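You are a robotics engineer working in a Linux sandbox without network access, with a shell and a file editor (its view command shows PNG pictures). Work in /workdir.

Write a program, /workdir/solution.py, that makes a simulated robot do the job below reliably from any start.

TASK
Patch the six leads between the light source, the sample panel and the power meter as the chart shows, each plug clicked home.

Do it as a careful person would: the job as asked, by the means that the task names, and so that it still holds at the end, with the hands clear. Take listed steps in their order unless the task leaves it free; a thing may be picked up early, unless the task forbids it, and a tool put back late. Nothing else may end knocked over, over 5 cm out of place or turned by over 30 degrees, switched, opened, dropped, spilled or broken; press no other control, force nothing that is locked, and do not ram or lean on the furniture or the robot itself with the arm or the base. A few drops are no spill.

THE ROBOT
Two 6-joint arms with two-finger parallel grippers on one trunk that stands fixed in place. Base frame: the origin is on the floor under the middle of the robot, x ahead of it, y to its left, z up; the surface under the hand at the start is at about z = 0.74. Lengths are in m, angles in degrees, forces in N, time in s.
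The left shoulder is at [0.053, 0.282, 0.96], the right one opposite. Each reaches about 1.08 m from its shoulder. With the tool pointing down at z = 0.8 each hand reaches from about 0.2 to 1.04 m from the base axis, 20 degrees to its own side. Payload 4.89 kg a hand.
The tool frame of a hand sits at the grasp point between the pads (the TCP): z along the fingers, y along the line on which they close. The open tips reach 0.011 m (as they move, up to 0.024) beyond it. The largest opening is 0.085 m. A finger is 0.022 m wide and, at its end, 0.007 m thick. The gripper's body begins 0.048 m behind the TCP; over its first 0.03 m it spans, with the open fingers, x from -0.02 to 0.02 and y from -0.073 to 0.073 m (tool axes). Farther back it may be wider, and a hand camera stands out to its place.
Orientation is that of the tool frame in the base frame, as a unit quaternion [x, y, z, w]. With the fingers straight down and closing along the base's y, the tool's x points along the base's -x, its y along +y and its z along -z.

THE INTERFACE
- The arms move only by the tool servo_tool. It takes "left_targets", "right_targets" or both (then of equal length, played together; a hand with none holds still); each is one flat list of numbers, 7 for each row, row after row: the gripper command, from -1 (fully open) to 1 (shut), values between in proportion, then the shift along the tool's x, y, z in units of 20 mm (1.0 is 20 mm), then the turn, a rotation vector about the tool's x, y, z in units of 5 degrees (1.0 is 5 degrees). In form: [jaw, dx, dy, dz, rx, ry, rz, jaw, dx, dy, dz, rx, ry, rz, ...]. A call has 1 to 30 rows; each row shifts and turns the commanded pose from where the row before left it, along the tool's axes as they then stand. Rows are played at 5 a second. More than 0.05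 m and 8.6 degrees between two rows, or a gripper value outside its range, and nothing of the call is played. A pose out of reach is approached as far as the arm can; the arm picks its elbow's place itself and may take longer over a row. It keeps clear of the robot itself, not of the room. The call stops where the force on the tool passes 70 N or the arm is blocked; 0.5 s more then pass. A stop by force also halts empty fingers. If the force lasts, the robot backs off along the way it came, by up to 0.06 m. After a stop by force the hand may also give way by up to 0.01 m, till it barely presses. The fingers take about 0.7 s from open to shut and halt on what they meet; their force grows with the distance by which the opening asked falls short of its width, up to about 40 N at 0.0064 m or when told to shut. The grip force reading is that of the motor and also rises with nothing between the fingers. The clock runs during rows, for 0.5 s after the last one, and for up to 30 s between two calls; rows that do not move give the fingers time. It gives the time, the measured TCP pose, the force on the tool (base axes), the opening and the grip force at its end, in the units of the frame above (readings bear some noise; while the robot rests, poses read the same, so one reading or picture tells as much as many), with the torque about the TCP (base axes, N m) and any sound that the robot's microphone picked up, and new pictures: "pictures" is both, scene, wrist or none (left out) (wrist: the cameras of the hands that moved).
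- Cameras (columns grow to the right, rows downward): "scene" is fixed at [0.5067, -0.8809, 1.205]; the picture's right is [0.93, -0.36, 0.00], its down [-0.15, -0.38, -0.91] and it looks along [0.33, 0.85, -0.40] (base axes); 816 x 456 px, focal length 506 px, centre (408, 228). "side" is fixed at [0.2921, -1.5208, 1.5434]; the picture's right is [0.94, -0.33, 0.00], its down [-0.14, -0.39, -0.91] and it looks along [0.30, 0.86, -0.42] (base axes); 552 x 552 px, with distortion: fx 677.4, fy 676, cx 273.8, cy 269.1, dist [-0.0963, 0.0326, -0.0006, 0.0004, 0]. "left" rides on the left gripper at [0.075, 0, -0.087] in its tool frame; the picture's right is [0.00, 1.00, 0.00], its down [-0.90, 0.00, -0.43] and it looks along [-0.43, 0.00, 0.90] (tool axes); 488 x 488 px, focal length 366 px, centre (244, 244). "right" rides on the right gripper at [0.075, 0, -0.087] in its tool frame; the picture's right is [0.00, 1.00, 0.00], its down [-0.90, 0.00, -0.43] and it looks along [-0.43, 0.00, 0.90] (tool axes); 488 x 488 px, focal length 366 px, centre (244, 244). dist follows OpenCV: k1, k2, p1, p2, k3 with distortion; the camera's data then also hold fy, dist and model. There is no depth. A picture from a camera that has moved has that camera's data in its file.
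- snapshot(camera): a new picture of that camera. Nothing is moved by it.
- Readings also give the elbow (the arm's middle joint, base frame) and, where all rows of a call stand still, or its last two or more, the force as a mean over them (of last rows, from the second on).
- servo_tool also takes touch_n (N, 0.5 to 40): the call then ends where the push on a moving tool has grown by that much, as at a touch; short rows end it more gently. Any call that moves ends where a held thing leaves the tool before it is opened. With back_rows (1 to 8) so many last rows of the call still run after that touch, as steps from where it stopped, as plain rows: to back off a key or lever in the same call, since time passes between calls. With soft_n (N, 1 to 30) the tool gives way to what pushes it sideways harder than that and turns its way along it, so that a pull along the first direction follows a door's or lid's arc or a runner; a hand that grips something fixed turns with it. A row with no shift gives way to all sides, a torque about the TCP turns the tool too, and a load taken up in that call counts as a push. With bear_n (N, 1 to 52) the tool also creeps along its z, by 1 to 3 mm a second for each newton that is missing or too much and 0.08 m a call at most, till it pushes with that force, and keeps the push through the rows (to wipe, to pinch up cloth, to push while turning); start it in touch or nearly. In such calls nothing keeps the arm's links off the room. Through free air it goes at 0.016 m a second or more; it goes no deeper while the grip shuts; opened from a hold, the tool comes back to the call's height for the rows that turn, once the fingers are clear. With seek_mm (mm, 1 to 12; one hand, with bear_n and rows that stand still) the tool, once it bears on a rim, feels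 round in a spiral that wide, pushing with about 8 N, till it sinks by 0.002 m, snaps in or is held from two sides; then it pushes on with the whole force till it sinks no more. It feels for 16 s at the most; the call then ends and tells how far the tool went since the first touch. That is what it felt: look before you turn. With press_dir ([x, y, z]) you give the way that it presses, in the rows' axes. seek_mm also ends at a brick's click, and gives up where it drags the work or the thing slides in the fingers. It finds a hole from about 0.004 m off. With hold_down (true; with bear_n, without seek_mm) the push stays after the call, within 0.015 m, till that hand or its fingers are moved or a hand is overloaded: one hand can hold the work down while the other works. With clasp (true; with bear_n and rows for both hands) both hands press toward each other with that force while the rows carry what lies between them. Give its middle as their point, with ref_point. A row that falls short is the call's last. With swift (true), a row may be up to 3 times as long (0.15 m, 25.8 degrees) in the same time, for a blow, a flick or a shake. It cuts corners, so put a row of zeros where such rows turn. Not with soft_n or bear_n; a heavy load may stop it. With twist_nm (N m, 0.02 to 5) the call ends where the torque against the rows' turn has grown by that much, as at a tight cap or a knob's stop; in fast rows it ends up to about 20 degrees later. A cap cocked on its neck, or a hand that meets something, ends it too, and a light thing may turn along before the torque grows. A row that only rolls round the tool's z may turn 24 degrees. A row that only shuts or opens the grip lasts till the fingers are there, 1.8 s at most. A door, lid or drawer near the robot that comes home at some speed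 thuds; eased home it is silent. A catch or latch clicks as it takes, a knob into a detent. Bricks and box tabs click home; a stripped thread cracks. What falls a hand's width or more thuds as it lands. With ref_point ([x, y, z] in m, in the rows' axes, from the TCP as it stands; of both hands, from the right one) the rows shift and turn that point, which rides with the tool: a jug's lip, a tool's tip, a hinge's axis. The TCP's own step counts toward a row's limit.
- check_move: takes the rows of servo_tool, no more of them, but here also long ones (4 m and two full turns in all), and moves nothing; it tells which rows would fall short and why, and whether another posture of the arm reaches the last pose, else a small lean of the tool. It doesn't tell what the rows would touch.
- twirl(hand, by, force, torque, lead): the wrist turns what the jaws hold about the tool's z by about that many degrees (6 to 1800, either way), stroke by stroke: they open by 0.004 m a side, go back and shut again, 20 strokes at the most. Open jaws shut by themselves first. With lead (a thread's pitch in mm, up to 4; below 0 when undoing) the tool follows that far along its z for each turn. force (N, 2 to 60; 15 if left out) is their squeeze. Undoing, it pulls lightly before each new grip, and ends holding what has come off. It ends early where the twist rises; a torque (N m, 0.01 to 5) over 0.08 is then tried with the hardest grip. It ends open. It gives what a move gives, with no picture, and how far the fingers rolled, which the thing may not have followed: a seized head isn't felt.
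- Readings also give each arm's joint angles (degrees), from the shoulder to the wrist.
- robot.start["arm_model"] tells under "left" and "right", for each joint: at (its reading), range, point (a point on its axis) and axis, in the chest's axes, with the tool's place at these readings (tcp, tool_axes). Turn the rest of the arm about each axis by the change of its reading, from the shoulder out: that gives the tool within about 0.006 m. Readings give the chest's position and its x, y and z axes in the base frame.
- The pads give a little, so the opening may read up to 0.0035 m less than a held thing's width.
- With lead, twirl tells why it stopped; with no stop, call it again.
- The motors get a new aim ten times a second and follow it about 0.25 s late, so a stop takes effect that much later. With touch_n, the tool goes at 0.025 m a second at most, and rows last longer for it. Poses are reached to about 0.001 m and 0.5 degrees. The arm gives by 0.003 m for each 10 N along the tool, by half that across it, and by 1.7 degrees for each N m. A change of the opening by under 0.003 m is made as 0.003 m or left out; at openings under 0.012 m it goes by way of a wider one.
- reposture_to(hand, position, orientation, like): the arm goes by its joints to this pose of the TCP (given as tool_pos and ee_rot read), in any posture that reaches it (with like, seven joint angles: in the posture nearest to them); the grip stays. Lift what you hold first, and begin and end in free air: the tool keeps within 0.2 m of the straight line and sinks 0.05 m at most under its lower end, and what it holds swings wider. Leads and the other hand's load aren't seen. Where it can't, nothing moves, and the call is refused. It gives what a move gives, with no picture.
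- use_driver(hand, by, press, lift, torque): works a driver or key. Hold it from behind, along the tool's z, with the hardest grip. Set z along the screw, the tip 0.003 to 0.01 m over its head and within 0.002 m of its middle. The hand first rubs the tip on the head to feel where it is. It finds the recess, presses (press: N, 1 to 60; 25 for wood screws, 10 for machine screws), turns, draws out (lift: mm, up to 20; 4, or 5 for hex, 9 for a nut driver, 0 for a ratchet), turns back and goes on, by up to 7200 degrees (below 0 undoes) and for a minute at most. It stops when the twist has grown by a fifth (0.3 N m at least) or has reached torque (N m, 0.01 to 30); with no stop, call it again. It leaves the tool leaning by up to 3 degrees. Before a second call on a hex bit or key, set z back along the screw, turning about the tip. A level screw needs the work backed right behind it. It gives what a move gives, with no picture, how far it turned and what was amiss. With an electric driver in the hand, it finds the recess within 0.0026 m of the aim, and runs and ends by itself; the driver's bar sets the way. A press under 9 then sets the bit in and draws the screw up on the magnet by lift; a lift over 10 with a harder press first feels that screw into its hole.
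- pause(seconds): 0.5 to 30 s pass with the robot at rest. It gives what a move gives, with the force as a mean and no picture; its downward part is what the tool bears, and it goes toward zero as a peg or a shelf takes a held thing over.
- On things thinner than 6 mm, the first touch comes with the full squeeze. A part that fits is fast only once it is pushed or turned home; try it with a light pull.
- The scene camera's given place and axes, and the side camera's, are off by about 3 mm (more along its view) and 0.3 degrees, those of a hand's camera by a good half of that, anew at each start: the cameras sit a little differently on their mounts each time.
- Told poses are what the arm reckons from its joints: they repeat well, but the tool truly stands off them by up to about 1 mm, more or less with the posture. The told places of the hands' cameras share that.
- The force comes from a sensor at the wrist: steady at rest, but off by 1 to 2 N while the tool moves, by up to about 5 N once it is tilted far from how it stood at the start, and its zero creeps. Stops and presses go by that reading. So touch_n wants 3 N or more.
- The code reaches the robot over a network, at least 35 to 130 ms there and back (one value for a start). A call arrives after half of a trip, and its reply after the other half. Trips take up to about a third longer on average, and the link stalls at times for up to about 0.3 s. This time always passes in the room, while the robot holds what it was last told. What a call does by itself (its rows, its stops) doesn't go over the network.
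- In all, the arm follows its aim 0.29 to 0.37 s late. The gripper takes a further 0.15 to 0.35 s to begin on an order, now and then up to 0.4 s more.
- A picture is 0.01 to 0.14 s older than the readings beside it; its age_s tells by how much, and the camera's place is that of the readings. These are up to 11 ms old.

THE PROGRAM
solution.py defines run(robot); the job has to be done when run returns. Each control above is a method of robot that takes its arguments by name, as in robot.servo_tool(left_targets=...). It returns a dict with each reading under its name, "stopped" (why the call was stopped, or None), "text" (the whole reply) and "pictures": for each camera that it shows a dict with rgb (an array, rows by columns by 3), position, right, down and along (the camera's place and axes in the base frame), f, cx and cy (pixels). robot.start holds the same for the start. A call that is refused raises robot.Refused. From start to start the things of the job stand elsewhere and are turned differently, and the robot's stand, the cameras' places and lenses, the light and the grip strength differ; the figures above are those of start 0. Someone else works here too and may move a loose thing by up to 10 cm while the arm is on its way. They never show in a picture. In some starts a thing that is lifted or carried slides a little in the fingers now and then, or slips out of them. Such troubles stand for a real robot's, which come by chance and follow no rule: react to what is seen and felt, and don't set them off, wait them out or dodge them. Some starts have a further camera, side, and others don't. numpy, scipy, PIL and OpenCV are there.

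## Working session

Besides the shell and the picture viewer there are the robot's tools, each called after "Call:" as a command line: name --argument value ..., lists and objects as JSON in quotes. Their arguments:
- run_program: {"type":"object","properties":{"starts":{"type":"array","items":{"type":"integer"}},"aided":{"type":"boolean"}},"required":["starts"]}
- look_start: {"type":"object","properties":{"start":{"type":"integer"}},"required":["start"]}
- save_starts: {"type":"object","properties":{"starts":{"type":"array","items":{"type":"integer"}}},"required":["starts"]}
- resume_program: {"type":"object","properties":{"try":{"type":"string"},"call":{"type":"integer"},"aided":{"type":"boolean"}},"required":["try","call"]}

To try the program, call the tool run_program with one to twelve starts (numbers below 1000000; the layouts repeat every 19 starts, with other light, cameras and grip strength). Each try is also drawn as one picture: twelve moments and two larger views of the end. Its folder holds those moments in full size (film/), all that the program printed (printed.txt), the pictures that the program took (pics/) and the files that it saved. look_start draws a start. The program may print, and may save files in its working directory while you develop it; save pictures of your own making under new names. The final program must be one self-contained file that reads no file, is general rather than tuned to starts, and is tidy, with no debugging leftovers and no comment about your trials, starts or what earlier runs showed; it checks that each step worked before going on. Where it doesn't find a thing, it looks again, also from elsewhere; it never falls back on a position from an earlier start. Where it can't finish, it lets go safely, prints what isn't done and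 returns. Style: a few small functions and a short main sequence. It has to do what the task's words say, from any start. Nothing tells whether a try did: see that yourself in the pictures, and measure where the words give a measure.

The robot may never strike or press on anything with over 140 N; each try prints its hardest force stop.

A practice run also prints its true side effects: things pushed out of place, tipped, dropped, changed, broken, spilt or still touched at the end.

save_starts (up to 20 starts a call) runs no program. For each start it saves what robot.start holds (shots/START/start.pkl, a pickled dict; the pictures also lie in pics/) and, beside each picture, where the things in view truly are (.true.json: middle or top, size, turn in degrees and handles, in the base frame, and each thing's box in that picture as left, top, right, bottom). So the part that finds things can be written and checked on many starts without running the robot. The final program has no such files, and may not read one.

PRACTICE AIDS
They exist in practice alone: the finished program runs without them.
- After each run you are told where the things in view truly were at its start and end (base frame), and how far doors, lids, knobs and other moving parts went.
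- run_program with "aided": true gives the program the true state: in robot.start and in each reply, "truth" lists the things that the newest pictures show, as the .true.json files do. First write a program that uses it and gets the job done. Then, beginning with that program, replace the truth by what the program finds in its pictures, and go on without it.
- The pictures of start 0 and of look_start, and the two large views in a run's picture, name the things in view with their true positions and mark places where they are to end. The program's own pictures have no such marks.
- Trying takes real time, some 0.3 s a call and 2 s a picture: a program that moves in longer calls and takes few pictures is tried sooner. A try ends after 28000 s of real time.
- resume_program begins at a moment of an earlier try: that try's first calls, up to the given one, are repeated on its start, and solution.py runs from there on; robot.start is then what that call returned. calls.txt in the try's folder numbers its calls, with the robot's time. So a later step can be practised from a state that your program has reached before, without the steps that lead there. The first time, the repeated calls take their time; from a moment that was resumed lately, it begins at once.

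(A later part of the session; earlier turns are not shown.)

View /workdir/dev/a.png

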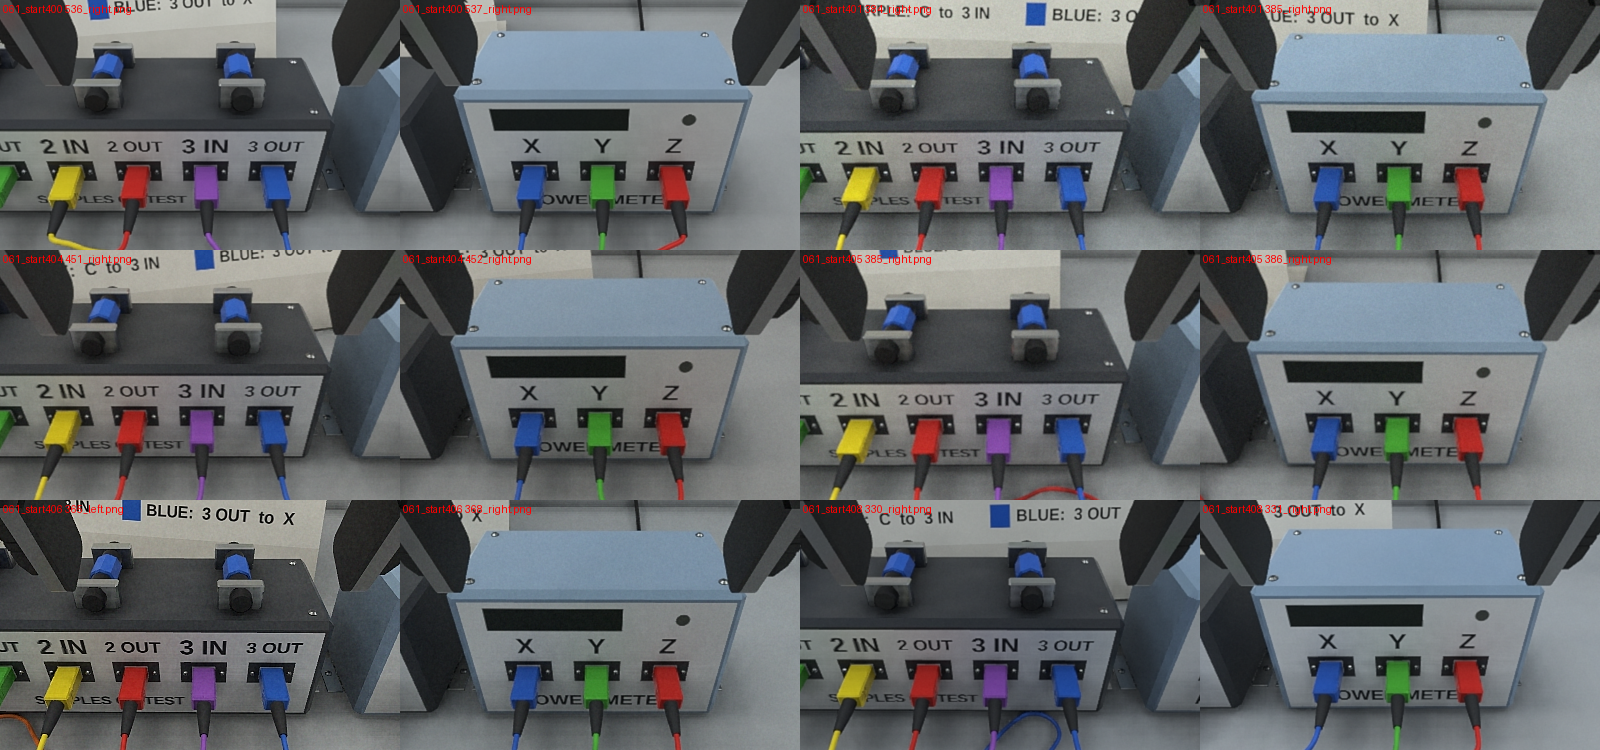

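View /workdir/dev/b.png

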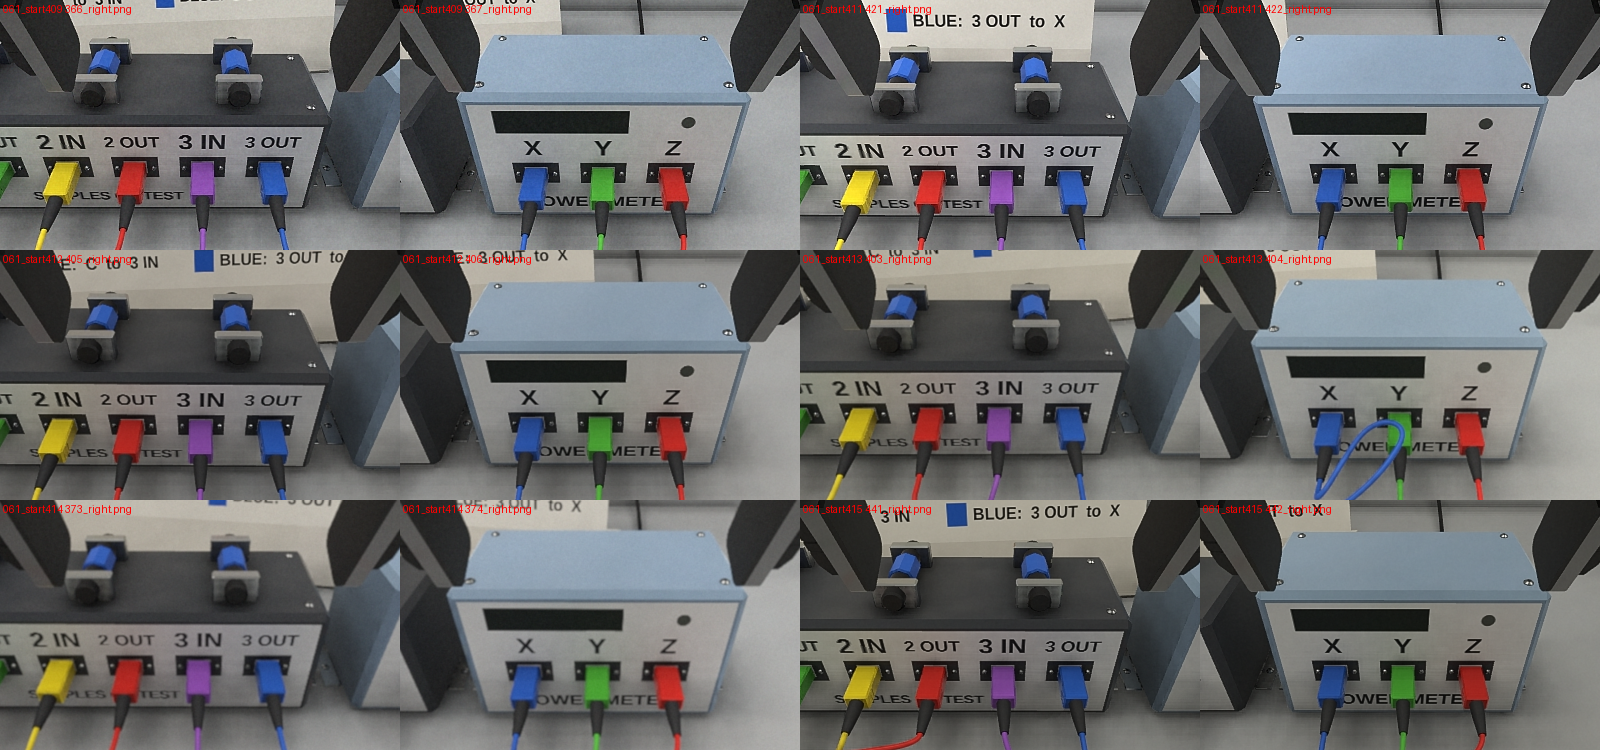

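```bash
cd /workdir; sed -n 330,780p solution.py
```

```text
    return None



@dataclass
class Plug:
    """A lying plug (or a stretch of its lead): its middle and the heading of its tip."""
    colour: str
    place: np.ndarray
    yaw: float
    score: float = 0.0

    def points(self, along, across):
        """A grid of points on the level of its axis, given in mm from its middle."""
        along, across = (grid.reshape(-1, 1) / 1000 for grid in np.meshgrid(along, across))
        return self.place + along * heading(self.yaw) + across * heading(self.yaw + 90.0)

    def moved(self, along):
        return replace(self, place=self.place + along * heading(self.yaw))

    def distance(self, other):
        return np.linalg.norm(self.place - other.place)


def skin(*parts):
    """Patches on a plug's sides and top: place (along, across, above), size with the facing (across, above), and kind.

    Each part is given by its two ends and its half widths there (mm), whether it is square, and whether it is coloured.
    """
    patches, turn = [], np.radians(np.arange(-45.0, 226.0, 22.5))
    for ends, halves, square, coloured in parts:
        shape = np.c_[np.cos(turn), np.sin(turn)]
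        shape = np.clip(1.42 * shape, -1, 1) * [1.0, PLUG_HEIGHT / PLUG_WIDTH] if square else shape
        for along in np.arange(ends[0] + 1, ends[1], 2):
            outline = shape * np.interp(along, ends, halves)
            patches += [(along, *middle, side[1], -side[0], coloured)
                        for middle, side in zip((outline[1:] + outline[:-1]) / 2, np.diff(outline, axis=0))]
    return np.array(patches)


SKIN = skin(((-41, -31), (1.3, 1.3), False, True), ((-31, -11), (2.0, 4.3), False, False),  # cable and boot
            ((-10, 18), (7.0, 7.0), True, True), ((19, 31), (5.6, 5.6), True, False))  # housing and nose


class BenchMap:
    """A part of the bench as if seen from straight above, in cells of 1 mm."""

    def __init__(self, view, low, high):
        self.view, self.corner = view, np.r_[low, BENCH + PLUG_HEIGHT / 2]
        x, y = np.meshgrid(*(np.arange(a, b, 0.001) for a, b in zip(low, high)), indexing="ij")
        pixels = view.pixels(np.dstack([x, y, np.full_like(x, self.corner[2])])).astype(np.float32)
        rgb = cv2.remap(view.rgb, pixels, None, cv2.INTER_LINEAR, borderValue=(0.8, 0.8, 0.8))
        self.colours = {name: cv2.GaussianBlur(layer, (0, 0), 1.0) for name, layer in colour_maps(rgb).items()}
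        self.vivid = cv2.GaussianBlur(vividness(rgb), (0, 0), 1.0)
        ground = cv2.morphologyEx(rgb.min(2), cv2.MORPH_CLOSE, np.ones((35, 35)))
        dark = np.clip((0.64 - rgb.max(2) / np.maximum(ground, 0.3)) / 0.18, 0, 1)
        self.dark = cv2.GaussianBlur(dark, (0, 0), 0.8) * (1 - self.vivid)

    def values(self, layer, points):
        """The layer where these points appear in it."""
        eye = self.view.eye
        flat = eye + (points - eye) * ((self.corner[2] - eye[2]) / (points[:, 2:] - eye[2]))
        return map_coordinates(layer, (flat - self.corner)[:, :2].T * 1000, order=1)

    def match(self, plug):
        """How well (-1 to 1) the map shows a plug at this pose; what other leads hide counts neither for nor against."""
        axes = np.array([heading(plug.yaw), heading(plug.yaw + 90.0), UP])
        points, facing = plug.place + SKIN[:, :3] @ axes / 1000, SKIN[:, 3:5] @ axes[1:] @ (self.view.eye - plug.place)
        own, dark, vivid = (self.values(layer, points) for layer in (self.colours[plug.colour], self.dark, self.vivid))
        fitting = np.where(SKIN[:, 5], own + vivid, 2 * dark + vivid - 0.5 * own) - 1
        spilling = self.values(self.colours[plug.colour], plug.points(np.arange(-8, 17, 4), [-12, 12])).mean()
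        return np.average(fitting, weights=np.maximum(facing, 1e-9)) - 0.3 * spilling

    def fit(self, colour, cell):
        """The best pose for a plug whose housing lies at this cell."""
        def plug_at(pose):
            return Plug(colour, self.corner + np.r_[pose[:2], 0] / 1000, wrap(3 * pose[2])).moved(-0.004)

        def misfit(pose):
            return -self.match(plug_at(pose))

        rough = min((np.r_[cell, yaw / 3] for yaw in range(0, 360, 10)), key=misfit)
        best = min((minimize(misfit, pose, method="Nelder-Mead",
                             options={"initial_simplex": pose + 3 * np.eye(4, 3), "xatol": 0.15, "fatol": 0.002})
                    for pose in (rough, rough + [0, 0, 60])), key=lambda result: result.fun)
        return replace(plug_at(best.x), score=-best.fun)

    def plugs(self, colour):
        """The plugs of one colour that are wholly in view, the clearest first."""
        solid, found = cv2.GaussianBlur(self.colours[colour], (0, 0), 6.0), []
        for _ in range(6):
            if solid.max() < 0.40:
                break
            cell = np.unravel_index(np.argmax(solid), solid.shape)
            plug = self.fit(colour, cell)
            cv2.circle(solid, (int(cell[1]), int(cell[0])), 13, 0.0, -1)
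            ends = self.view.pixels(plug.points([-28, 28], [0])) - self.view.middle
            if plug.score > 0.3 and np.abs(ends).max() < self.view.middle[0]:
                found.append(plug)
        found.sort(key=lambda plug: -plug.score)
        return [plug for k, plug in enumerate(found) if all(plug.distance(better) > 0.013 for better in found[:k])]

    def strangers(self, plug, along, across, above=0.004):
        """The share that other leads cover of a patch on or beside the plug (a span and offsets in mm)."""
        points = plug.points(np.arange(*along), across) + above * UP
        return np.mean(self.values(self.vivid, points) - self.values(self.colours[plug.colour], points))

    def crossed(self, plug):
        """Whether its own or another cable lies over the plug's housing, or another over its boot and along its side."""
        along = np.arange(-70, 50)
        own = np.array([self.values(self.colours[plug.colour], plug.points(along, [across]) + 0.005 * UP)
                        for across in (-12, 12)])
        beside = max(self.strangers(plug, (-11, 12), side * np.array([7, 8.5, 10]), 0.002) for side in (-1, 1))
        return (own.max(1).min() > 0.6 and -16 < along[own.argmax(1)].mean() < 18
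                or self.strangers(plug, (-9, 18), [-4, -2, 0, 2, 4], PLUG_HEIGHT / 2) > 0.04
                or beside > 0.45 and self.strangers(plug, (-40, -11), [-2, 0, 2]) > 0.03)

    def cable(self, plug):
        """Stretches of the plug's cable, with their distance ahead of its middle."""
        here = plug.moved(-0.031)
        for step in range(1, 30):
            ways = [replace(here, yaw=here.yaw + turn).moved(-0.005) for turn in (0, -8, 8, -16, 16, -27, 27, -40, 40)]
            seen = [self.values(self.colours[plug.colour], way.points([-9, -6, -3, 0, 3], [0])).mean() for way in ways]
            if max(seen) < 0.15:
                return
            here = ways[int(np.argmax(seen - 0.015 * np.arange(len(ways))))]
            if step % 3 == 0:
                yield -0.031 - 0.005 * step, here

    def stretches(self, colour):
        """Stretches of a lead's cable from all over the map."""
        def shown(part):
            return self.values(self.colours[colour], part.points(np.arange(-12, 13, 3), [0])).mean()

        line = self.colours[colour].copy()
        while line.max() > 0.45:
            cell = np.unravel_index(np.argmax(line), line.shape)
            cv2.circle(line, (int(cell[1]), int(cell[0])), 15, 0.0, -1)
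            part = max((Plug(colour, self.corner + np.r_[cell, 0] / 1000, yaw) for yaw in range(-90, 90, 10)), key=shown)
            if shown(part) > 0.4:
                yield part

    def pinch(self, part, along, cost, gap=STRADDLE, most_roll=9):
        """An upright grasp on a part of a lead; other cables on and beside the part add to its cost."""
        beside = self.values(self.vivid, part.points(np.arange(-11, 12), [-13, -10, -7, 7, 10, 13]) + 0.004 * UP).mean()
        cost += 2 * self.strangers(part, (-11, 12), [-3, 0, 3]) + beside
        return Grasp(part, along, wrap(2 * part.yaw) / 2, gap, 0.0, most_roll, cost=cost)

    def grasps(self, plug):
        """The ways to take hold of a plug: by its housing to carry it, else by its boot, nose or cable to slide it."""
        return [replace(by_housing(plug), cost=2.5 * self.crossed(plug)),
                self.pinch(plug.moved(-0.024), -0.024, 0.5, 0.014, 27),
                self.pinch(plug.moved(0.031), 0.031, 0.6, 0.017, 18),
                *(self.pinch(part, along, 2.1 - along) for along, part in self.cable(plug))]


@dataclass
class Grasp:
    """The fingers astride a part of a lying lead that is this far (along) ahead of its plug's middle."""
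    part: Plug
    along: float
    yaw: float
    gap: float
    lean: float
    most_roll: int = 0
    roll: float = 0.0
    cost: float = 0.0

    @property
    def on_cable(self):
        return self.along < -0.03

    @property
    def on_boot(self):
        return self.along < 0.0 and not self.on_cable

    def pose(self, height):
        """The tool's pose with the fingers' lowest corner this high over the bench."""
        axes, down = frame(self.yaw, self.lean, self.roll), frame(self.yaw, 0.0, self.roll)[:, 2]
        corner = np.abs(axes[2, :2]) @ [FINGER_HALF, self.gap / 2 + FINGER_THICK]
        tips = self.part.place + down / down[2] * (BENCH + height + corner - self.part.place[2])
        tips[:2] += 0.002 * down[:2]  # rolled, the lower finger is to meet the part first
        return tips - FINGERTIP * axes[:, 2], (self.yaw, self.lean, self.roll)

    def carried(self, plug, spot):
        """The same grasp once the plug has been taken to another spot."""
        turn = Rotation.from_euler("z", wrap(spot.yaw - plug.yaw), degrees=True)
        return replace(self, part=replace(self.part, place=spot.place + turn.apply(self.part.place - plug.place)),
                       yaw=self.yaw + wrap(spot.yaw - plug.yaw))


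def by_housing(plug):
    return Grasp(plug, 0.0, plug.yaw, STRADDLE, LEAN)


def by_front(plug):
    """A grasp on the front of the housing, which leaves its rear to the other hand."""
    return Grasp(plug.moved(0.02), 0.02, plug.yaw, STRADDLE, 0.0)


def from_behind(part, cost):
    """The shut fingers between a stretch of cable and the boxes."""
    return Grasp(replace(part, place=part.place + 0.014 * heading(0.0)), -0.3, 90.0, 0.0, 0.0, most_roll=36, cost=cost)


@dataclass
class Hold:
    """How a plug sits in the fingers: its middle in tool axes, and the lean of the tool that makes it level."""
    middle: np.ndarray
    lean: float

    @classmethod
    def at(cls, plug, position, angles):
        """The hold that fingers at this pose get on a lying plug."""
        return cls((plug.place - position) @ frame(*angles) * [1, 0, 1], angles[1])

    def point(self, along, across=0.0, above=0.0):
        return self.middle + np.array([along, across, above]) @ frame(0.0, self.lean)

    def pose(self, tip, yaw):
        """The tool's pose that puts the plug's tip there, level and pointing along yaw."""
        return tip - frame(yaw, self.lean) @ self.point(PLUG_TIP), (yaw, self.lean)

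    def fit_to_insert(self):
        ahead = (frame(0.0, self.lean) @ (self.middle - [0.0, 0.0, FINGERTIP]))[0]
        return -0.004 < ahead < 0.012 and 4.0 < self.lean < 28.0


def measure_hold(hand, view, colour, expected):
    """The hold as the picture shows it; None if the plug is gone or back to front, or another cable hangs on its nose."""
    def pixel(hold, *mark):
        return view.pixels(hand.position + hand.axes @ hold.point(*mark))

    def housing_rows(hold):
        return np.array([pixel(hold, -0.0105, 0.0, 0.0051)[1], pixel(hold, 0.018, 0.0, 0.0052)[1]])

    def hold_at(change):
        return Hold(expected.point(0.0015 * change[0], 0.0, 0.001 * change[1]), expected.lean + 4.0 * change[2])

    def shown(layer, alongs, acrosses):
        marks = np.array([hold.point(along / 1000, across / 1000, 0.004) for along in alongs for across in acrosses])
        return view.share(layer, hand.position + marks @ hand.axes.T)

    column = int(round(pixel(expected, 0.0)[0]))
    strip = view.rgb[:, column - 2:column + 3].mean(1, keepdims=True)
    coloured, light = colour_maps(strip)[colour][:, 0] > 0.5, (2 * strip.max(2) - strip.min(2))[:, 0]
    runs = np.flatnonzero(np.diff(np.r_[0, coloured | (light > 0.75), 0])).reshape(-1, 2)
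    housings = [run for run in runs
                if 235 < run[0] < 340 and 35 < run[1] - run[0] < 95 and coloured[slice(*run)].mean() > 0.25]
    if not housings:
        return None
    rows = [row - 5 + falling_edge(sign * light[row - 5:row + 5]) for row, sign in zip(housings[0], (-1, 1))]
    fit = least_squares(lambda change: np.r_[housing_rows(hold_at(change)) - rows, change], np.zeros(3))
    hold, maps = hold_at(fit.x), colour_maps(view.rgb)
    foreign = shown(sum(maps.values()) - maps[colour], range(20, 28), (-3, 0, 3))
    blunt = min(shown(1.0 * (view.rgb.max(2) < 0.5), range(-22, -18), [across]) for across in (-4.6, 4.6))
    return hold if foreign < 0.12 and blunt < 0.7 else None


# ---------------------------------------------------------------- the station

@dataclass
class Port:
    name: str
    places: dict  # as each hand sees it
    yaw: float = 0.0
    colour: str = ""
    filled: bool = False
    clicked: bool = False
    checks: int = 0

    @property
    def place(self):
        return np.mean(list(self.places.values()), axis=0)

    def ahead(self, hand, distance):
        """The point this far in front of the socket."""
        seen = self.places.get(hand.name, self.place)
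        return np.r_[seen[:2], BENCH + PORT_HEIGHT] - distance * heading(self.yaw)


def group_sockets(seen):
    """The twelve ports from left to right, from each hand's sightings; None unless they make up the three boxes."""
    sideways = np.sort([place[1] for places in seen.values() for place in places])[::-1]
    groups = np.split(sideways, np.flatnonzero(np.diff(sideways) < -PORT_PITCH / 2) + 1)
    if len(groups) != len(PORT_NAMES):
        return None
    ports = []
    for name, group in zip(PORT_NAMES, groups):
        near = {hand: [place for place in places if group[-1] <= place[1] <= group[0]] for hand, places in seen.items()}
        ports.append(Port(name, {hand: np.median(places, axis=0) for hand, places in near.items() if places}))
    for box in (ports[:3], ports[3:9], ports[9:]):
        row = box[0].place - box[-1].place
        if abs(np.linalg.norm(row) - PORT_PITCH * (len(box) - 1)) > 0.01:
            return None
        for port in box:
            port.yaw = np.degrees(np.arctan2(-row[0], row[1]))
    return ports


def find_ports(hands):
    """Look along the fronts of the boxes with both hands, from other distances too if need be."""
    seen = {hand.name: [] for hand in hands}
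    for forward in (0.76, 0.81, 0.70):
        for hand in hands:
            hand.alone().set_gap(WIDE)
            views = [hand.look((np.array([forward, hand.side * aside - 0.08, 0.93]), (0.0, 35.0)))
                     for aside in (0.34, 0.19, 0.04)]
            calibrate(hand, views)
            seen[hand.name] += [place for view in views for place in find_sockets(view)]
        ports = group_sockets(seen)
        if ports:
            return ports
    raise Stuck("the twelve sockets were not found")


def assign_colours(hand, ports):
    """Read the chart, from other places too if need be, and give each port its lead's colour."""
    middle = np.mean([port.place for port in ports], axis=0)
    for back, aside, lean in ((0.13, 0.03, 65), (0.17, -0.06, 62), (0.17, 0.12, 62), (0.09, 0.0, 68), (0.22, 0.03, 70)):
        colours = read_chart(hand.look((np.array([middle[0] - back, middle[1] + aside, 1.0]), (0.0, lean))))
        if colours:
            for port, colour in zip(ports, colours):
                port.colour = colour
            return
    raise Stuck("the chart could not be read")


class Station:
    """The ports, what was last seen of the loose plugs in front of them, and what has been tried."""

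    def __init__(self, ports):
        self.ports = ports
        self.face = min(port.place[0] for port in ports)
        self.edge, self.middle = self.face - BENCH_DEPTH, np.mean([port.place[1] for port in ports])
        self.plugs, self.maps, self.tried, self.last = [], [], [], None

    def open_ports(self, colour=None):
        return [port for port in self.ports if not port.filled and colour in (None, port.colour)]

    def others(self, plug):
        return [other for other in self.plugs if other.colour != plug.colour or other.distance(plug) > 0.015]

    def mates(self, plug):
        return [other for other in self.others(plug) if other.colour == plug.colour]

    def tries(self, colour):
        return sum(grasp.part.colour == colour for grasp in self.tried)

    def map_around(self, view, place, size):
        return BenchMap(view, place[:2] - size, np.minimum(place[:2] + size, [self.face + 0.006, np.inf]))

    def loose_plugs(self, bench, colour):
        """The map's plugs of this colour, without those that sit in a port."""
        seated = [bench.view.meet(bench.view.pixels(port.place - 0.02 * heading(port.yaw)), bench.corner, UP)
                  for port in self.ports if port.filled and port.colour == colour]
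        return [plug for plug in bench.plugs(colour) if all(np.linalg.norm(plug.place - spot) > 0.015 for spot in seated)]

    def survey(self, hand):
        """Find the loose plugs from above; look from further places as long as some are missing."""
        self.plugs, self.maps = [], []
        hand.set_gap(WIDE)
        for back, aside, roll in ((0.19, 0.0, 0), (0.19, 0.0, -22), (0.19, 0.0, 22), (0.28, 0.1 * hand.side, 0)):
            spot = np.array([self.face - back, self.middle + aside, 1.11])
            while not hand.reaches(spot, (0.0, 0.0, roll)):
                spot[1] += 0.02 * hand.side
            hand.rise((spot, (0.0, 0.0, roll + np.degrees(np.arctan2(self.middle + aside - spot[1], 0.45)))))
            self.maps.append(self.map_around(hand.look(), np.array([self.face, self.middle]), np.array([0.36, 0.55])))
            for colour in HUES:
                known = [plug for plug in self.plugs if plug.colour == colour]
                wanted = len(self.open_ports(colour)) - len(known)
                if wanted:
                    self.plugs += [plug for plug in self.loose_plugs(self.maps[-1], colour)
                                   if all(plug.distance(other) > 0.015 for other in known)][:wanted]
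            if len(self.plugs) == len(self.open_ports()):
                break

    def has_room(self, grasp, loose=()):
        """Whether the gripper fits there beside the boxes, the seated plugs and these loose ones."""
        position, angles = grasp.pose(0.0)
        points = position + (GRIPPER + np.sign(GRIPPER) * [0.0, (grasp.gap - STRADDLE) / 2, 0.0]) @ frame(*angles).T
        hit = (points[:, 0] > self.face - 0.0015) & (points[:, 2] < BENCH + BOX_HEIGHT)
        for port in self.ports:
            offset = points - port.place
            hit |= port.filled & (offset[:, 0] > -0.055) & (np.abs(offset[:, 1]) < 0.012) & (offset[:, 2] < 0.009)
        for plug in loose:
            along, across, above = np.array([heading(plug.yaw), heading(plug.yaw + 90.0), UP]) @ (points - plug.place).T
            half = np.interp(along, [-0.025, -0.012, -0.01, PLUG_TIP], [0.002, 0.004, 0.007, 0.007], 0.0, 0.0)
            hit |= (np.abs(across) < half) & (above < 0.8 * half)
        return not hit.any()

    def fitted(self, hand, grasp, loose, spare):
        """The grasp, rolled just enough away from the boxes; None if it has no room or is out of reach."""
        for roll in range(0, grasp.most_roll + 1, 3):
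            rolled = replace(grasp, roll=-roll * np.sign(grasp.yaw))
            if self.has_room(rolled, loose):
                return rolled if all(hand.reaches(*rolled.pose(height), spare) for height in (0.0, HOVER)) else None
        return None

    def best_grasp(self, hand, grasps, loose, spare=0.0):
        """The most promising of these grasps that the hand can make; what failed in the same place counts against one."""
        def failures(grasp):
            near = 0.02 if grasp.on_cable else 0.008
            return sum(old.along == grasp.along and old.part.distance(grasp.part) < near for old in self.tried)

        grasps = sorted((replace(grasp, cost=grasp.cost + 1.3 * failures(grasp)) for grasp in grasps
                         if self.tries(grasp.part.colour) < MOST_TRIES), key=lambda grasp: grasp.cost)
        return next(filter(None, (self.fitted(hand, grasp, loose, spare) for grasp in grasps)), None)

    def can_take(self, hand, grasp):
        """Whether the hand can make this grasp, even if the plug ends up a little nearer to the boxes."""
        nearer = replace(grasp, part=replace(grasp.part, place=grasp.part.place + 0.006 * heading(0.0)))
        return hand.reaches(*nearer.pose(HOVER), 0.012) and self.has_room(nearer)

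    def best_spot(self, plug, spots, usable, effort):
        """The clearest and nearest usable one of these places for the plug; a cable is better drawn than pushed."""
        def cost(spot):
            patch = spot.points(np.arange(-35, 40, 3), np.arange(-18, 19, 3))
            patch = patch[np.linalg.norm(patch - plug.moved(0.004).place, axis=1) > 0.02]
            backward = max(0.0, (plug.place - spot.place) @ heading(plug.yaw))
            covered = max(bench.values(bench.vivid, patch).mean() for bench in self.maps)
            return (2 * covered + effort * spot.distance(plug) + 2 * backward + abs(wrap(spot.yaw - plug.yaw)) / 1000
                    + 0.15 * sum(spot.distance(other) < 0.045 for other in others))

        others = self.others(plug)
        spots = sorted((spot for spot in spots if self.edge + 0.055 < spot.place[0] < self.face - 0.06), key=cost)
        return next((spot for spot in spots if usable(spot) and self.has_room(by_housing(spot), others)), None)

    def free_spot(self, plug, hand, taker=None, way=by_housing):
        """A clear place where the hand can lay the plug that it holds, and the taker can take it in this way."""
        def usable(spot):
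            return self.can_take(hand, by_housing(spot)) and self.can_take(taker or hand, way(spot))

        spots = [Plug(plug.colour, np.array([self.face - back, self.middle + aside, plug.place[2]]), share * plug.yaw)
                 for back in np.arange(0.08, 0.215, 0.015) for aside in np.arange(-0.34, 0.35, 0.02)
                 for share in (1.0, 0.5, 0.0)]
        return self.best_spot(plug, spots, usable, 1.5) or replace(plug, place=np.r_[self.face - 0.15, plug.place[1:]])


# ---------------------------------------------------------------- handling loose plugs

def close_look(hand, station, plug, grasp):
    """The plug as seen from just above it (None if it is no longer there), and the map around it."""
    over = replace(grasp, part=plug)
    hand.set_gap(STRADDLE)
    bench = station.map_around(hand.look(over.pose(HOVER + 0.05), over.pose(HOVER)), plug.place, 0.08)
    same = [seen for seen in station.loose_plugs(bench, plug.colour) if seen.distance(plug) < 0.02]
    return (same[0] if same else None), bench


def take(hand, grasp, level):
```

```bash
cd /workdir; sed -n 780,1220p solution.py
```

```text
def take(hand, grasp, level):
    """Feel for the bench astride the part and shut the fingers this high over it; whether they got down that far.

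    They stay open at a boot if one of them stands on a cable: gripped that high, its round taper shoots out.
    """
    slope = abs(np.sin(np.radians(grasp.roll)))
    path = [grasp.pose(HOVER), grasp.pose(HOVER if grasp.roll else 0.02)]
    if abs(grasp.yaw - hand.angles[0]) > 25:
        path = [(hand.position + 0.06 * UP, hand.angles), grasp.pose(HOVER + 0.06), *path]
    hand.set_gap(grasp.gap)
    hand.move(*path)
    hand.move(grasp.pose(-0.003), touch_n=4)
    landed = hand.position[2] - grasp.pose(0.0)[0][2]
    if landed < (BARE if grasp.on_boot else 0.005):
        free = landed + (0.0013 if landed > BARE else 0.0005)  # so as not to rub a cable that a finger stands on
        hand.move(grasp.pose(max(level - slope * (grasp.gap / 2 + FINGER_THICK), free) - 0.003 * slope))
        hand.grip(0.0)
    return hand.shut


def take_housing(hand, station, grasp):
    """Take a plug by its housing, with the fingers rolled to suit if it stands on an edge; the plug as held, or None."""
    if take(hand, grasp, 0.0035) and hand.gap > PLUG_WIDTH + 0.002:
        raised = replace(grasp.part, place=grasp.part.place + 0.0034 * UP)
        for rolled in (replace(grasp, part=raised, gap=STRADDLE + 0.002, roll=roll) for roll in (30.0, -30.0)):
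            if station.has_room(rolled, station.others(raised)) and hand.reaches(*rolled.pose(HOVER)):
                hand.grip(rolled.gap)
                hand.ease((hand.position - 0.04 * frame(hand.angles[0], 0.0, hand.angles[2])[:, 2], hand.angles))
                if take(hand, rolled, 0.0) and lies_flat(hand):
                    return raised
        return None
    return grasp.part if lies_flat(hand) or lies_on_side(hand) else None


def take_hanging(hand, grasp):
    """Shut the fingers on a cable that hangs from the bench's edge, a hand's width further down."""
    position, angles = grasp.pose(-0.1)
    before = position - 0.08 * heading(0.0)
    hand.move((before + 0.3 * UP, angles), (before, angles))
    hand.move((position, angles), touch_n=5)
    hand.grip(0.0)
    hand.ease((position - 0.045 * heading(0.0), angles), (position + [-0.045, 0.0, 0.16], angles))
    return hand.holds


def lies_flat(hand):
    """Whether the fingers hold a plug's housing squarely by its width."""
    return hand.holds and abs(hand.gap - PLUG_WIDTH) < 0.00095


def lies_on_side(hand):
    return hand.holds and abs(hand.gap - PLUG_HEIGHT - 0.0005) < 0.0015


def let_go(hand, station, gap=STRADDLE + 0.002):
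    """Open the fingers and draw them out toward the ports, so that a loop that lies round one of them goes slack."""
    hand.grip(gap)
    out = hand.position - 0.05 * frame(hand.angles[0], 0.0, hand.angles[2])[:, 2]
    clear = np.array([np.clip(station.face - 0.1, out[0] - 0.04, out[0] + 0.07), out[1], max(BENCH + 0.17, out[2])])
    hand.ease((out, hand.angles), (clear if hand.reaches(clear, hand.angles) else np.r_[out[:2], clear[2]], hand.angles))
    if hand.snared():
        raise Interrupted(hand, "a cable hangs on a finger")


def lifted(hand, station):
    """The first pose of a carry: above the seated plugs and away from the boxes."""
    return np.array([min(hand.position[0], station.face - 0.07), hand.position[1], BENCH + CARRY]), hand.angles


def pull_clear(hand, station, bench, plug):
    """Draw the held plug out from under cables that lie over its nose or its boot."""
    start, forward, ahead = hand.position, heading(plug.yaw), by_housing(plug.moved(0.05))
    if bench.strangers(plug, (19, 29), [-2, 0, 2]) > 0.08:
        hand.ease((start + 0.002 * UP - 0.033 * forward, hand.angles))
    if (bench.strangers(plug, (-60, -7), [-2, 0, 2]) > 0.025 and ahead.part.place[0] < station.face - 0.06
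            and station.has_room(ahead) and hand.reaches(*ahead.pose(0.0))):
        hand.ease((hand.position + 0.01 * UP, hand.angles), (start + 0.012 * UP + 0.05 * forward, hand.angles))


def lay_down(hand, station, hold, spot):
    """Carry the held plug to a spot on the bench, lower it till it touches and let go."""
    tip = spot.moved(PLUG_TIP).place
    path = [hold.pose(tip + height * UP, spot.yaw) for height in (0.08, 0.014)]
    hand.ease(lifted(hand, station), *path)
    hand.move(hold.pose(tip - 0.003 * UP, spot.yaw), touch_n=3)
    let_go(hand, station)
    station.last = spot


def put_back(hand, station):
    """Give way to what pulls at the hand, and set down whatever its fingers hold, clear of the boxes."""
    pull = np.linalg.norm(hand.force)
    if pull > 6.0:
        hand.shift(0.03 * hand.force / pull, touch_n=SNAG)
    if hand.position[2] < BENCH:
        hand.shift(-0.05 * heading(0.0), touch_n=15)
        hand.shift(UP * (BENCH + CARRY - hand.position[2]), touch_n=15)
    elif hand.holds:
        hand.shift([min(0.0, station.face - 0.115 - hand.position[0]), 0.0, 0.0], touch_n=15)
        hand.shift(UP * (BENCH + FINGERTIP - hand.position[2]), touch_n=3)
    let_go(hand, station)


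def shake_off(hand, station, aside, tilt):
    """Tilt the open fingers low over the bench and raise them, so that a cable that hangs on one of them slips off."""
    low = np.array([station.face - 0.11, aside, BENCH + 0.14])
    hand.shift((low[2] - hand.position[2]) * UP, touch_n=SNAG)
    hand.set_gap(WIDE)
    hand.move((low, hand.angles), (low, tilt), touch_n=SNAG)
    hand.shift(0.15 * UP, touch_n=6)


def slide(hand, station, plug, grasp, crossed):
    """Slide a plug along the bench to a place nearby where it can be picked up, out from under a cable if need be."""
    def usable(spot):
        end, outward = grasp.carried(plug, spot), np.sign(grasp.along) * heading(grasp.part.yaw)
        return ((not crossed and not grasp.on_cable or (end.part.place - grasp.part.place) @ outward > 0.04)
                and end.part.place[0] > station.edge + 0.015 and hand.reaches(*end.pose(HOVER)) and station.has_room(end)
                and any(station.can_take(taker, by_housing(spot)) for taker in (hand, hand.other)))

    spots = [replace(plug, place=plug.place + by * heading(way), yaw=yaw) for by in (0.02, 0.032, 0.045, 0.06, 0.08, 0.11)
             for way in range(0, 360, 20) for yaw in {plug.yaw, np.clip(plug.yaw, -95.0, 95.0)}]
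    spot = station.best_spot(plug, spots, usable, 6.0)
    if spot:
        if take(hand, grasp, 0.0 if grasp.on_cable else 0.003) and grasp.on_cable == (hand.gap < 0.005):
            height = hand.position[2] - grasp.pose(0.0)[0][2] + 0.002
            hand.move(grasp.pose(height), grasp.carried(plug, spot).pose(height), step=0.006, touch_n=12)
            station.last = spot
        let_go(hand, station, grasp.gap + 0.002)


def fish(hand, station, grasp):
    """Lift a lead by its cable till the plug at its end hangs free, and lay it out along the bench."""
    station.tried.append(grasp)
    hand.alone().move(grasp.pose(0.2))
    if take_hanging(hand, grasp) if grasp.lean else take(hand, grasp, 0.0):
        top = np.array([station.face - 0.13, hand.position[1], BENCH + 0.33])
        inward = np.sign(station.middle - top[1])
        with suppress(Interrupted):
            hand.ease((hand.position + 0.02 * UP, hand.angles), (top, (grasp.yaw, 0.0)))
        hand.ease((top + [0.0, 0.2 * inward, -0.29], (grasp.yaw if abs(grasp.yaw) > 45 else -70.0 * inward, 0.0)))
    let_go(hand, station)


def rake(hand, station, grasp):
    """Set the shut fingers down between a cable and the boxes, and draw it out from under the seated plugs."""
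    station.tried.append(grasp)
    hand.alone().move(grasp.pose(0.2))
    take(hand, grasp, 0.0)
    hand.shift(-0.11 * heading(0.0), step=0.006, touch_n=12)
    let_go(hand, station, 0.0)


def pass_over(giver, station, plug):
    """Pass a plug that lies on its side to the other hand, the two at right angles; the new, flat hold or None."""
    def pose(hand, back=0.0):
        angles = (0.0, holds[hand].lean, -45.0 * hand.side)
        return meeting - frame(*angles) @ (holds[hand].middle + back * UP), angles

    taker, plug = giver.other, close_look(giver.alone(), station, plug, by_front(plug))[0]
    if not plug or not station.fitted(giver, by_front(plug), (), 0.0):
        return None
    if not (take(giver, by_front(plug), 0.003) and lies_on_side(giver)):
        return let_go(giver, station)
    meeting = np.array([station.face - 0.17, np.clip(plug.place[1], -0.15, 0.1), BENCH + 0.13])
    holds = {giver: Hold.at(plug, giver.position, giver.angles),
             taker: Hold.at(plug, *by_housing(plug.moved(-0.007)).pose(0.0025))}
    giver.ease(lifted(giver, station), pose(giver))
    taker.set_gap(0.036)
    taker.move(pose(taker, 0.12), pose(taker, 0.03))
    taker.move(pose(taker), touch_n=6)
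    if not taker.reply["stopped"]:
        taker.grip(0.0)
    keeper = taker if taker.holds and taker.gap > PLUG_HEIGHT - 0.001 else giver
    keeper.other.grip(STRADDLE)
    keeper.other.move(pose(keeper.other, 0.08))
    keeper.alone().ease(holds[keeper].pose(meeting + PLUG_TIP * heading(0.0), 0.0))
    return holds[taker] if lies_flat(taker) else put_back(keeper, station)


# ---------------------------------------------------------------- plugging in

def serves(hand, port):
    return hand.reaches(port.place + [-0.02, 0.0, 0.03], (port.yaw, LEAN))


def press_home(hand, station, port):
    """Push a plug that sticks in its socket the rest of the way, with the fingers behind its housing."""
    behind = port.ahead(hand, 0.056) - 0.003 * UP - frame(port.yaw, LEAN) @ [0.0, 0.0, FINGERTIP]
    force, hand.heard = 25 if port.clicked and not port.checks else 40, ""
    hand.set_gap(STRADDLE)
    hand.move((behind + 0.07 * UP, (port.yaw, LEAN)), (behind + 0.02 * UP, (port.yaw, LEAN)))
    hand.move((behind, (port.yaw, LEAN)), touch_n=6)
    hand.grip(0.009)
    hand.shift(0.032 * heading(port.yaw), step=0.002, touch_n=force)
    if not hand.reply["stopped"]:
        hand.shift(-0.014 * heading(port.yaw))
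    port.clicked = port.clicked or "snap" in hand.heard
    let_go(hand, station)


def push_in(hand, hold, port, seek):
    """Feed the held plug into the socket and push, harder each time, till it latches; how deep its tip is then."""
    def tip():
        return hand.position + hand.axes @ hold.point(PLUG_TIP)

    def depth():
        return (tip() - port.ahead(hand, 0.0)) @ forward

    forward = heading(port.yaw)
    hand.move(*(hold.pose(port.ahead(hand, distance), port.yaw) for distance in (0.013, -0.007)), step=0.003, touch_n=12)
    if -0.004 < depth() < 0.003:
        hand.play([[0.0] * 6] * 3, bear_n=10, seek_mm=seek, press_dir=(forward @ hand.axes).tolist())
    for goal in (0.017, 0.0215, 0.026):
        if depth() < 0.002 or "snap" in hand.heard:
            break
        hand.move(hold.pose(tip() + (goal - depth()) * forward, port.yaw), step=0.003, touch_n=40)
        if not hand.reply["stopped"]:
            hand.shift((depth() - goal) * forward)
    return depth()


def insert(hand, station, hold, port):
    """Carry the held plug to its port and click it home; lay it down again if it won't go in."""
    waiting = port.ahead(hand, 0.03) + 0.02 * UP
    path = [lifted(hand, station), hold.pose(waiting - 0.025 * heading(port.yaw) + 0.02 * UP, port.yaw)]
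    for seek in (4, 7):
        hand.ease(*path, hold.pose(waiting, port.yaw))
        seen = measure_hold(hand, hand.look(), port.colour, hold)
        if not seen or not seen.fit_to_insert():
            break
        hold, hand.heard = seen, ""
        port.filled = push_in(hand, hold, port, seek) > 0.007 or "snap" in hand.heard
        if port.filled:
            port.clicked, port.checks = "snap" in hand.heard, 0
            let_go(hand, station)
            if not port.clicked:
                press_home(hand, station, port)
            return
        path = [(hand.position - 0.025 * heading(port.yaw), hand.angles)]
    lying = Plug(port.colour, np.r_[hand.position[:2], BENCH + PLUG_HEIGHT / 2], port.yaw)
    lay_down(hand, station, hold, station.free_spot(lying, hand))


def stands_out(view, port, hand):
    """How far a port's plug is short of home, by the strip between its housing and the plate's top; None if it is gone."""
    top = Plug(port.colour, port.ahead(hand, 0.0) + UP * PLUG_HEIGHT / 2, port.yaw)
    own, sight = colour_maps(view.rgb)[port.colour], top.place - view.eye
    if view.share(own, top.points(np.arange(-27, -11), [-3, 0, 3])) < 0.3:
        return None
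    white, coloured = (np.array([view.share(layer, top.points([along], range(-4, 5))) for along in range(8, -19, -1)])
                       for layer in (view.rgb.min(2), own * np.ptp(view.rgb, axis=2)))
    strip = (falling_edge(-coloured) - falling_edge(white[:8])) / 1000
    return strip + (PLATE[1] - PLUG_HEIGHT) / 2 * sight[0] / sight[2] - HOME_GAP


def inspect(hands, station):
    """Press home the plugs that stand out, and count a port as open if its plug is gone; whether all was in order."""
    in_order = True
    for box in (station.ports[:3], station.ports[3:6], station.ports[6:9], station.ports[9:]):
        hand = max(hands, key=lambda hand: hand.side * (box[1].place[1] + 0.07)).alone()
        hand.set_gap(WIDE)
        view = hand.look((box[1].ahead(hand, 0.07) + 0.12 * UP, (0.0, 25.0)))
        for port in box:
            out = stands_out(view, port, hand)
            port.filled = out is not None
            port.clicked = port.clicked and port.filled
            if port.filled and (out > DOUBT[0] + port.checks * DOUBT[1] or not port.clicked):
                press_home((hand if serves(hand, port) else hand.other).alone(), station, port)
                in_order = False
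            port.checks += 1
    return in_order and not station.open_ports()


# ---------------------------------------------------------------- the job

def urgency(station, plug):
    """How soon a plug should be dealt with.

    First comes one that was just moved, then those at the bench's edge and beside the boxes, then the mate of a seated
    one, then lead by lead from the front, since the loop of a lead sweeps over what lies before it. Of a lead's two plugs
    the one that lies further back goes first, so that its cable doesn't cross the other.
    """
    clearance, last = station.face - plug.place[0], station.last
    behind = sum(np.sign((mate.place - plug.place) @ heading(plug.yaw)) for mate in station.mates(plug))
    return (0.9 * bool(last and last.colour == plug.colour and last.distance(plug) < 0.03)
            + 0.8 * (plug.moved(-0.09).place[0] < station.edge) + (clearance < 0.09) * (1.0 - 9 * clearance)
            + 0.3 * (len(station.open_ports(plug.colour)) == 1) + clearance + 0.06 * behind
            - 0.1 * max(station.tries(plug.colour) - 6, 0))


def bother(station, plug, port, hands):
    """What speaks against this port for the plug: plugs under it, and a mate that must cross over or change hands."""
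    cost = 0.25 * sum(other.place[0] > station.face - 0.1 and abs(other.place[1] - port.place[1]) < 0.04
                      for other in station.others(plug))
    for mate, rest in zip(station.mates(plug), [rest for rest in station.open_ports(plug.colour) if rest is not port]):
        cost += 0.04 * ((plug.place[1] > mate.place[1]) != (port.place[1] > rest.place[1]))
        cost += 0.08 * (not any(hand.reaches(*by_housing(mate).pose(HOVER)) and serves(hand, rest) for hand in hands))
    return cost


def choose(station, hands):
    """The next hand, plug, port and grasp, or None."""
    options = []
    for plug in station.plugs:
        grasps = max(station.maps, key=lambda bench: bench.match(plug)).grasps(plug)
        for hand in hands:
            grasp = station.best_grasp(hand, grasps, station.others(plug), spare=0.007)
            for port in station.open_ports(plug.colour) if grasp and grasp.cost < HOPELESS else ():
                indirect = bool(grasp.along or not serves(hand, port))
                cost = 0.1 * grasp.cost + 0.08 * indirect - 0.02 * hand.side * plug.place[1]
                cost += bother(station, plug, port, hands) - urgency(station, plug)
                options.append((cost, hand, plug, port, grasp))
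    return min(options, key=lambda option: option[0])[1:] if options else None


def cable_grasps(station, colour, last_resort):
    """Grasps on the cable of a lead that has a plug out of sight or, as a last resort, one that can't be got at."""
    def cost(part):
        if len(ends) < 2:
            return 2 * part.place[0] - sum(np.linalg.norm(part.place - end.place) for end in ends)
        return 5 * min(part.distance(plug) for plug in loose)

    loose = [plug for plug in station.plugs if plug.colour == colour]
    ends = loose + [port for port in station.ports if port.filled and port.colour == colour]
    wanted = len(ends) < 2 or last_resort and loose
    hanging, lying = [], []
    for bench in station.maps if wanted else ():
        for part in bench.stretches(colour):
            inside = part.place[0] - station.edge
            if len(ends) < 2 and 0.01 < inside < 0.03 and abs(part.yaw) < 65:
                hanging.append(Grasp(part.moved((0.012 - inside) / heading(part.yaw)[0]), -0.3, 0.0, WIDE, 45.0))
            if 0.02 < inside < BENCH_DEPTH - 0.09:
                lying.append(bench.pinch(part, -0.3, cost(part)))
            elif inside > 0.02 and abs(part.yaw) > 40:
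                lying.append(from_behind(part, cost(part)))
    return hanging + lying if hanging or last_resort else []


def choose_cable(station, hands, last_resort):
    """A hand and a grasp with which to bring out a plug by its cable, or None."""
    for colour in HUES:
        grasps = cable_grasps(station, colour, last_resort)
        options = [(hand, grasp) for hand in hands if (grasp := station.best_grasp(hand, grasps, station.plugs, 0.03))]
        if options:
            return min(options, key=lambda option: option[1].cost - 0.1 * option[0].side * option[1].part.place[1])
    return None


def deliver(hand, station, bench, plug, port):
    """Plug in the plug just taken, or lay it where it can be taken better; lay it down too if its cable catches."""
    hold, on_side = Hold.at(plug, hand.position, hand.angles), lies_on_side(hand)
    next_hand = hand if serves(hand.other if on_side else hand, port) else hand.other
    try:
        pull_clear(hand, station, bench, plug)
        if lies_flat(hand) and next_hand is hand:
            return insert(hand, station, hold, port)
        lay_down(hand, station, hold, station.free_spot(plug, hand, next_hand, by_front if on_side else by_housing))
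    except Interrupted as trouble:
        if not hand.holds:
            raise
        return lay_down(hand, station, hold, station.free_spot(plug, hand))
    hold = on_side and pass_over(next_hand, station, station.last)
    return hold and insert(next_hand.other, station, hold, port)


def work_on(station, hand, plug, port, grasp):
    """One step toward patching a port: free the plug, hand it on or plug it in."""
    hand.alone()
    planned, bench, station.last = grasp, None, None
    if not grasp.on_cable:
        plug, bench = close_look(hand, station, plug, grasp)
        grasp = plug and station.best_grasp(hand, bench.grasps(plug), station.others(plug))
    station.tried.append(grasp or planned)
    if not grasp:
        return
    if grasp.along:
        slide(hand, station, plug, grasp, bench and bench.crossed(plug))
    elif held := take_housing(hand, station, grasp):
        deliver(hand, station, bench, held, port)
    else:
        let_go(hand, station)


def next_step(station, hands):
    """Look over the bench and do what is most pressing; whether there was anything to do."""
    station.survey(min(hands[::-1], key=lambda hand: hand.parked).alone())
    job = choose(station, hands)
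    cable = choose_cable(station, hands, last_resort=not job)
    if cable:
        hand, grasp = cable
        (fish if grasp.gap else rake)(hand, station, grasp)
    elif job:
        work_on(station, *job)
    return bool(cable or job)


def recover(hand, station):
    """Set down what the hand holds and park it; shake off a cable that keeps it from there."""
    aside = hand.position[1] + 0.2 * hand.force[1] / max(np.linalg.norm(hand.force), SNAG)
    for tilt in (None, None, *TILTS, *TILTS):
        with suppress(Interrupted):
            if tilt and not hand.holds:
                shake_off(hand, station, aside, tilt)
            put_back(hand, station)
            return hand.park()
    raise Stuck(f"the {hand.name} hand is caught")


def patch_all(station, hands):
    """Work on the open ports for as long as a plug can be found and reached, and check the result."""
    checks = 0
    for _ in range(MOST_STEPS):
        try:
            if station.open_ports() and next_step(station, hands):
                continue
            checks += 1
            if inspect(hands, station) or checks >= MOST_CHECKS:
                return
        except Interrupted as trouble:
            print(f"Freeing the {trouble.hand.name} hand: {trouble}")
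            recover(trouble.hand, station)
            if trouble.hand.other.holds:
                recover(trouble.hand.other, station)


def run(robot):
    hands, ports = [Hand(robot, "left"), Hand(robot, "right")], []
    hands[1].other, hands[0].other = hands
    try:
        ports = find_ports(hands)
        assign_colours(hands[1], ports)
        patch_all(Station(ports), hands)
    except (Stuck, Interrupted) as trouble:
        print("Stopped:", trouble)
    for hand in hands:
        with suppress(Interrupted):
            hand.set_gap(max(hand.gap, STRADDLE))
            hand.park()
    missing = [port.name for port in ports if not port.clicked] if ports else PORT_NAMES
    print("Not patched: " + ", ".join(missing) if missing else "All six leads are patched.")
```

```bash
cd /workdir; grep -nE "open\(|truth|pickle|np\.load|imwrite|\.save\(|DEBUG|log\(" solution.py; python3 -m pyflakes solution.py 2>&1 | head; ls runs/061_start400; head -c 1200 runs/061_start400/calls.txt; echo; for r in runs/060_* runs/061_*; do echo "$r thud=$(grep -ci thud $r/calls.txt) click=$(grep -ci click $r/calls.txt) left_tool=$(grep -ciE 'left the|leaves the|slid|slip' $r/calls.txt) printed=$(grep -c Freeing $r/printed.txt)"; done
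```

```text
python3.13: No module named pyflakes
calls.txt
film
film.png
pics
printed.txt
solution.py
1 3.4 s servo_tool
2 5.8 s servo_tool
3 7.7 s servo_tool
4 9.7 s servo_tool
5 12.9 s servo_tool
6 16.1 s servo_tool
7 18.1 s servo_tool
8 20.2 s servo_tool
9 22.2 s servo_tool
10 24.6 s servo_tool
11 25.7 s servo_tool
12 31.3 s servo_tool
13 35.4 s servo_tool
14 37.4 s servo_tool
15 41.3 s servo_tool
16 42.2 s servo_tool
17 43.7 s servo_tool
18 47.0 s servo_tool
19 48.3 s servo_tool
20 51.0 s servo_tool
21 55.6 s servo_tool
22 56.7 s servo_tool
23 69.8 s servo_tool
24 70.9 s servo_tool
25 76.4 s servo_tool
26 77.9 s servo_tool
27 79.6 s servo_tool
28 80.5 s servo_tool
29 81.8 s servo_tool
30 85.8 s servo_tool
31 88.7 s servo_tool
32 90.7 s servo_tool
33 91.8 s servo_tool
34 95.8 s servo_tool
35 97.3 s servo_tool
36 98.2 s servo_tool
37 100.4 s servo_tool
38 103.1 s servo_tool
39 106.4 s servo_tool
40 107.5 s servo_tool
41 121.2 s servo_tool
42 122.3 s servo_tool
43 126.7 s servo_tool
44 131.2 s servo_tool
45 133.6 s servo_tool
46 135.4 s servo_tool
47 136.3 s servo_tool
48 137.6 s servo_tool
49 141.6 s servo_tool
50 149.9 s servo_tool
51 151.9 s servo_tool
52 153.0 s servo_tool
53 157.0 s servo_tool
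54 158.5 s servo_tool
55 159.4 s servo_tool
56 161.6 s servo_tool
57 164.3 s servo_
runs/060_start392 thud=0 click=0 left_tool=0 printed=0
runs/060_start393 thud=0 click=0 left_tool=0 printed=0
runs/060_start394 thud=0 click=0 left_tool=0 printed=0
runs/060_start395 thud=0 click=0 left_tool=0 printed=1
runs/060_start396 thud=0 click=0 left_tool=0 printed=1
runs/060_start397 thud=0 click=0 left_tool=0 printed=0
runs/060_start398 thud=0 click=0 left_tool=0 printed=0
runs/060_start399 thud=0 click=0 left_tool=0 printed=0
runs/060_start402 thud=0 click=0 left_tool=0 printed=0
runs/060_start403 thud=0 click=0 left_tool=0 printed=4
runs/060_start407 thud=0 click=0 left_tool=0 printed=0
runs/060_start410 thud=0 click=0 left_tool=0 printed=0
runs/061_start400 thud=0 click=0 left_tool=0 printed=1
runs/061_start401 thud=0 click=0 left_tool=0 printed=0
runs/061_start404 thud=0 click=0 left_tool=0 printed=0
runs/061_start405 thud=0 click=0 left_tool=0 printed=0
runs/061_start406 thud=0 click=0 left_tool=0 printed=0
runs/061_start408 thud=0 click=0 left_tool=0 printed=0
runs/061_start409 thud=0 click=0 left_tool=0 printed=0
runs/061_start411 thud=0 click=0 left_tool=0 printed=0
runs/061_start412 thud=0 click=0 left_tool=0 printed=0
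runs/061_start413 thud=0 click=0 left_tool=0 printed=0
runs/061_start414 thud=0 click=0 left_tool=0 printed=0
runs/061_start415 thud=0 click=0 left_tool=0 printed=0
```

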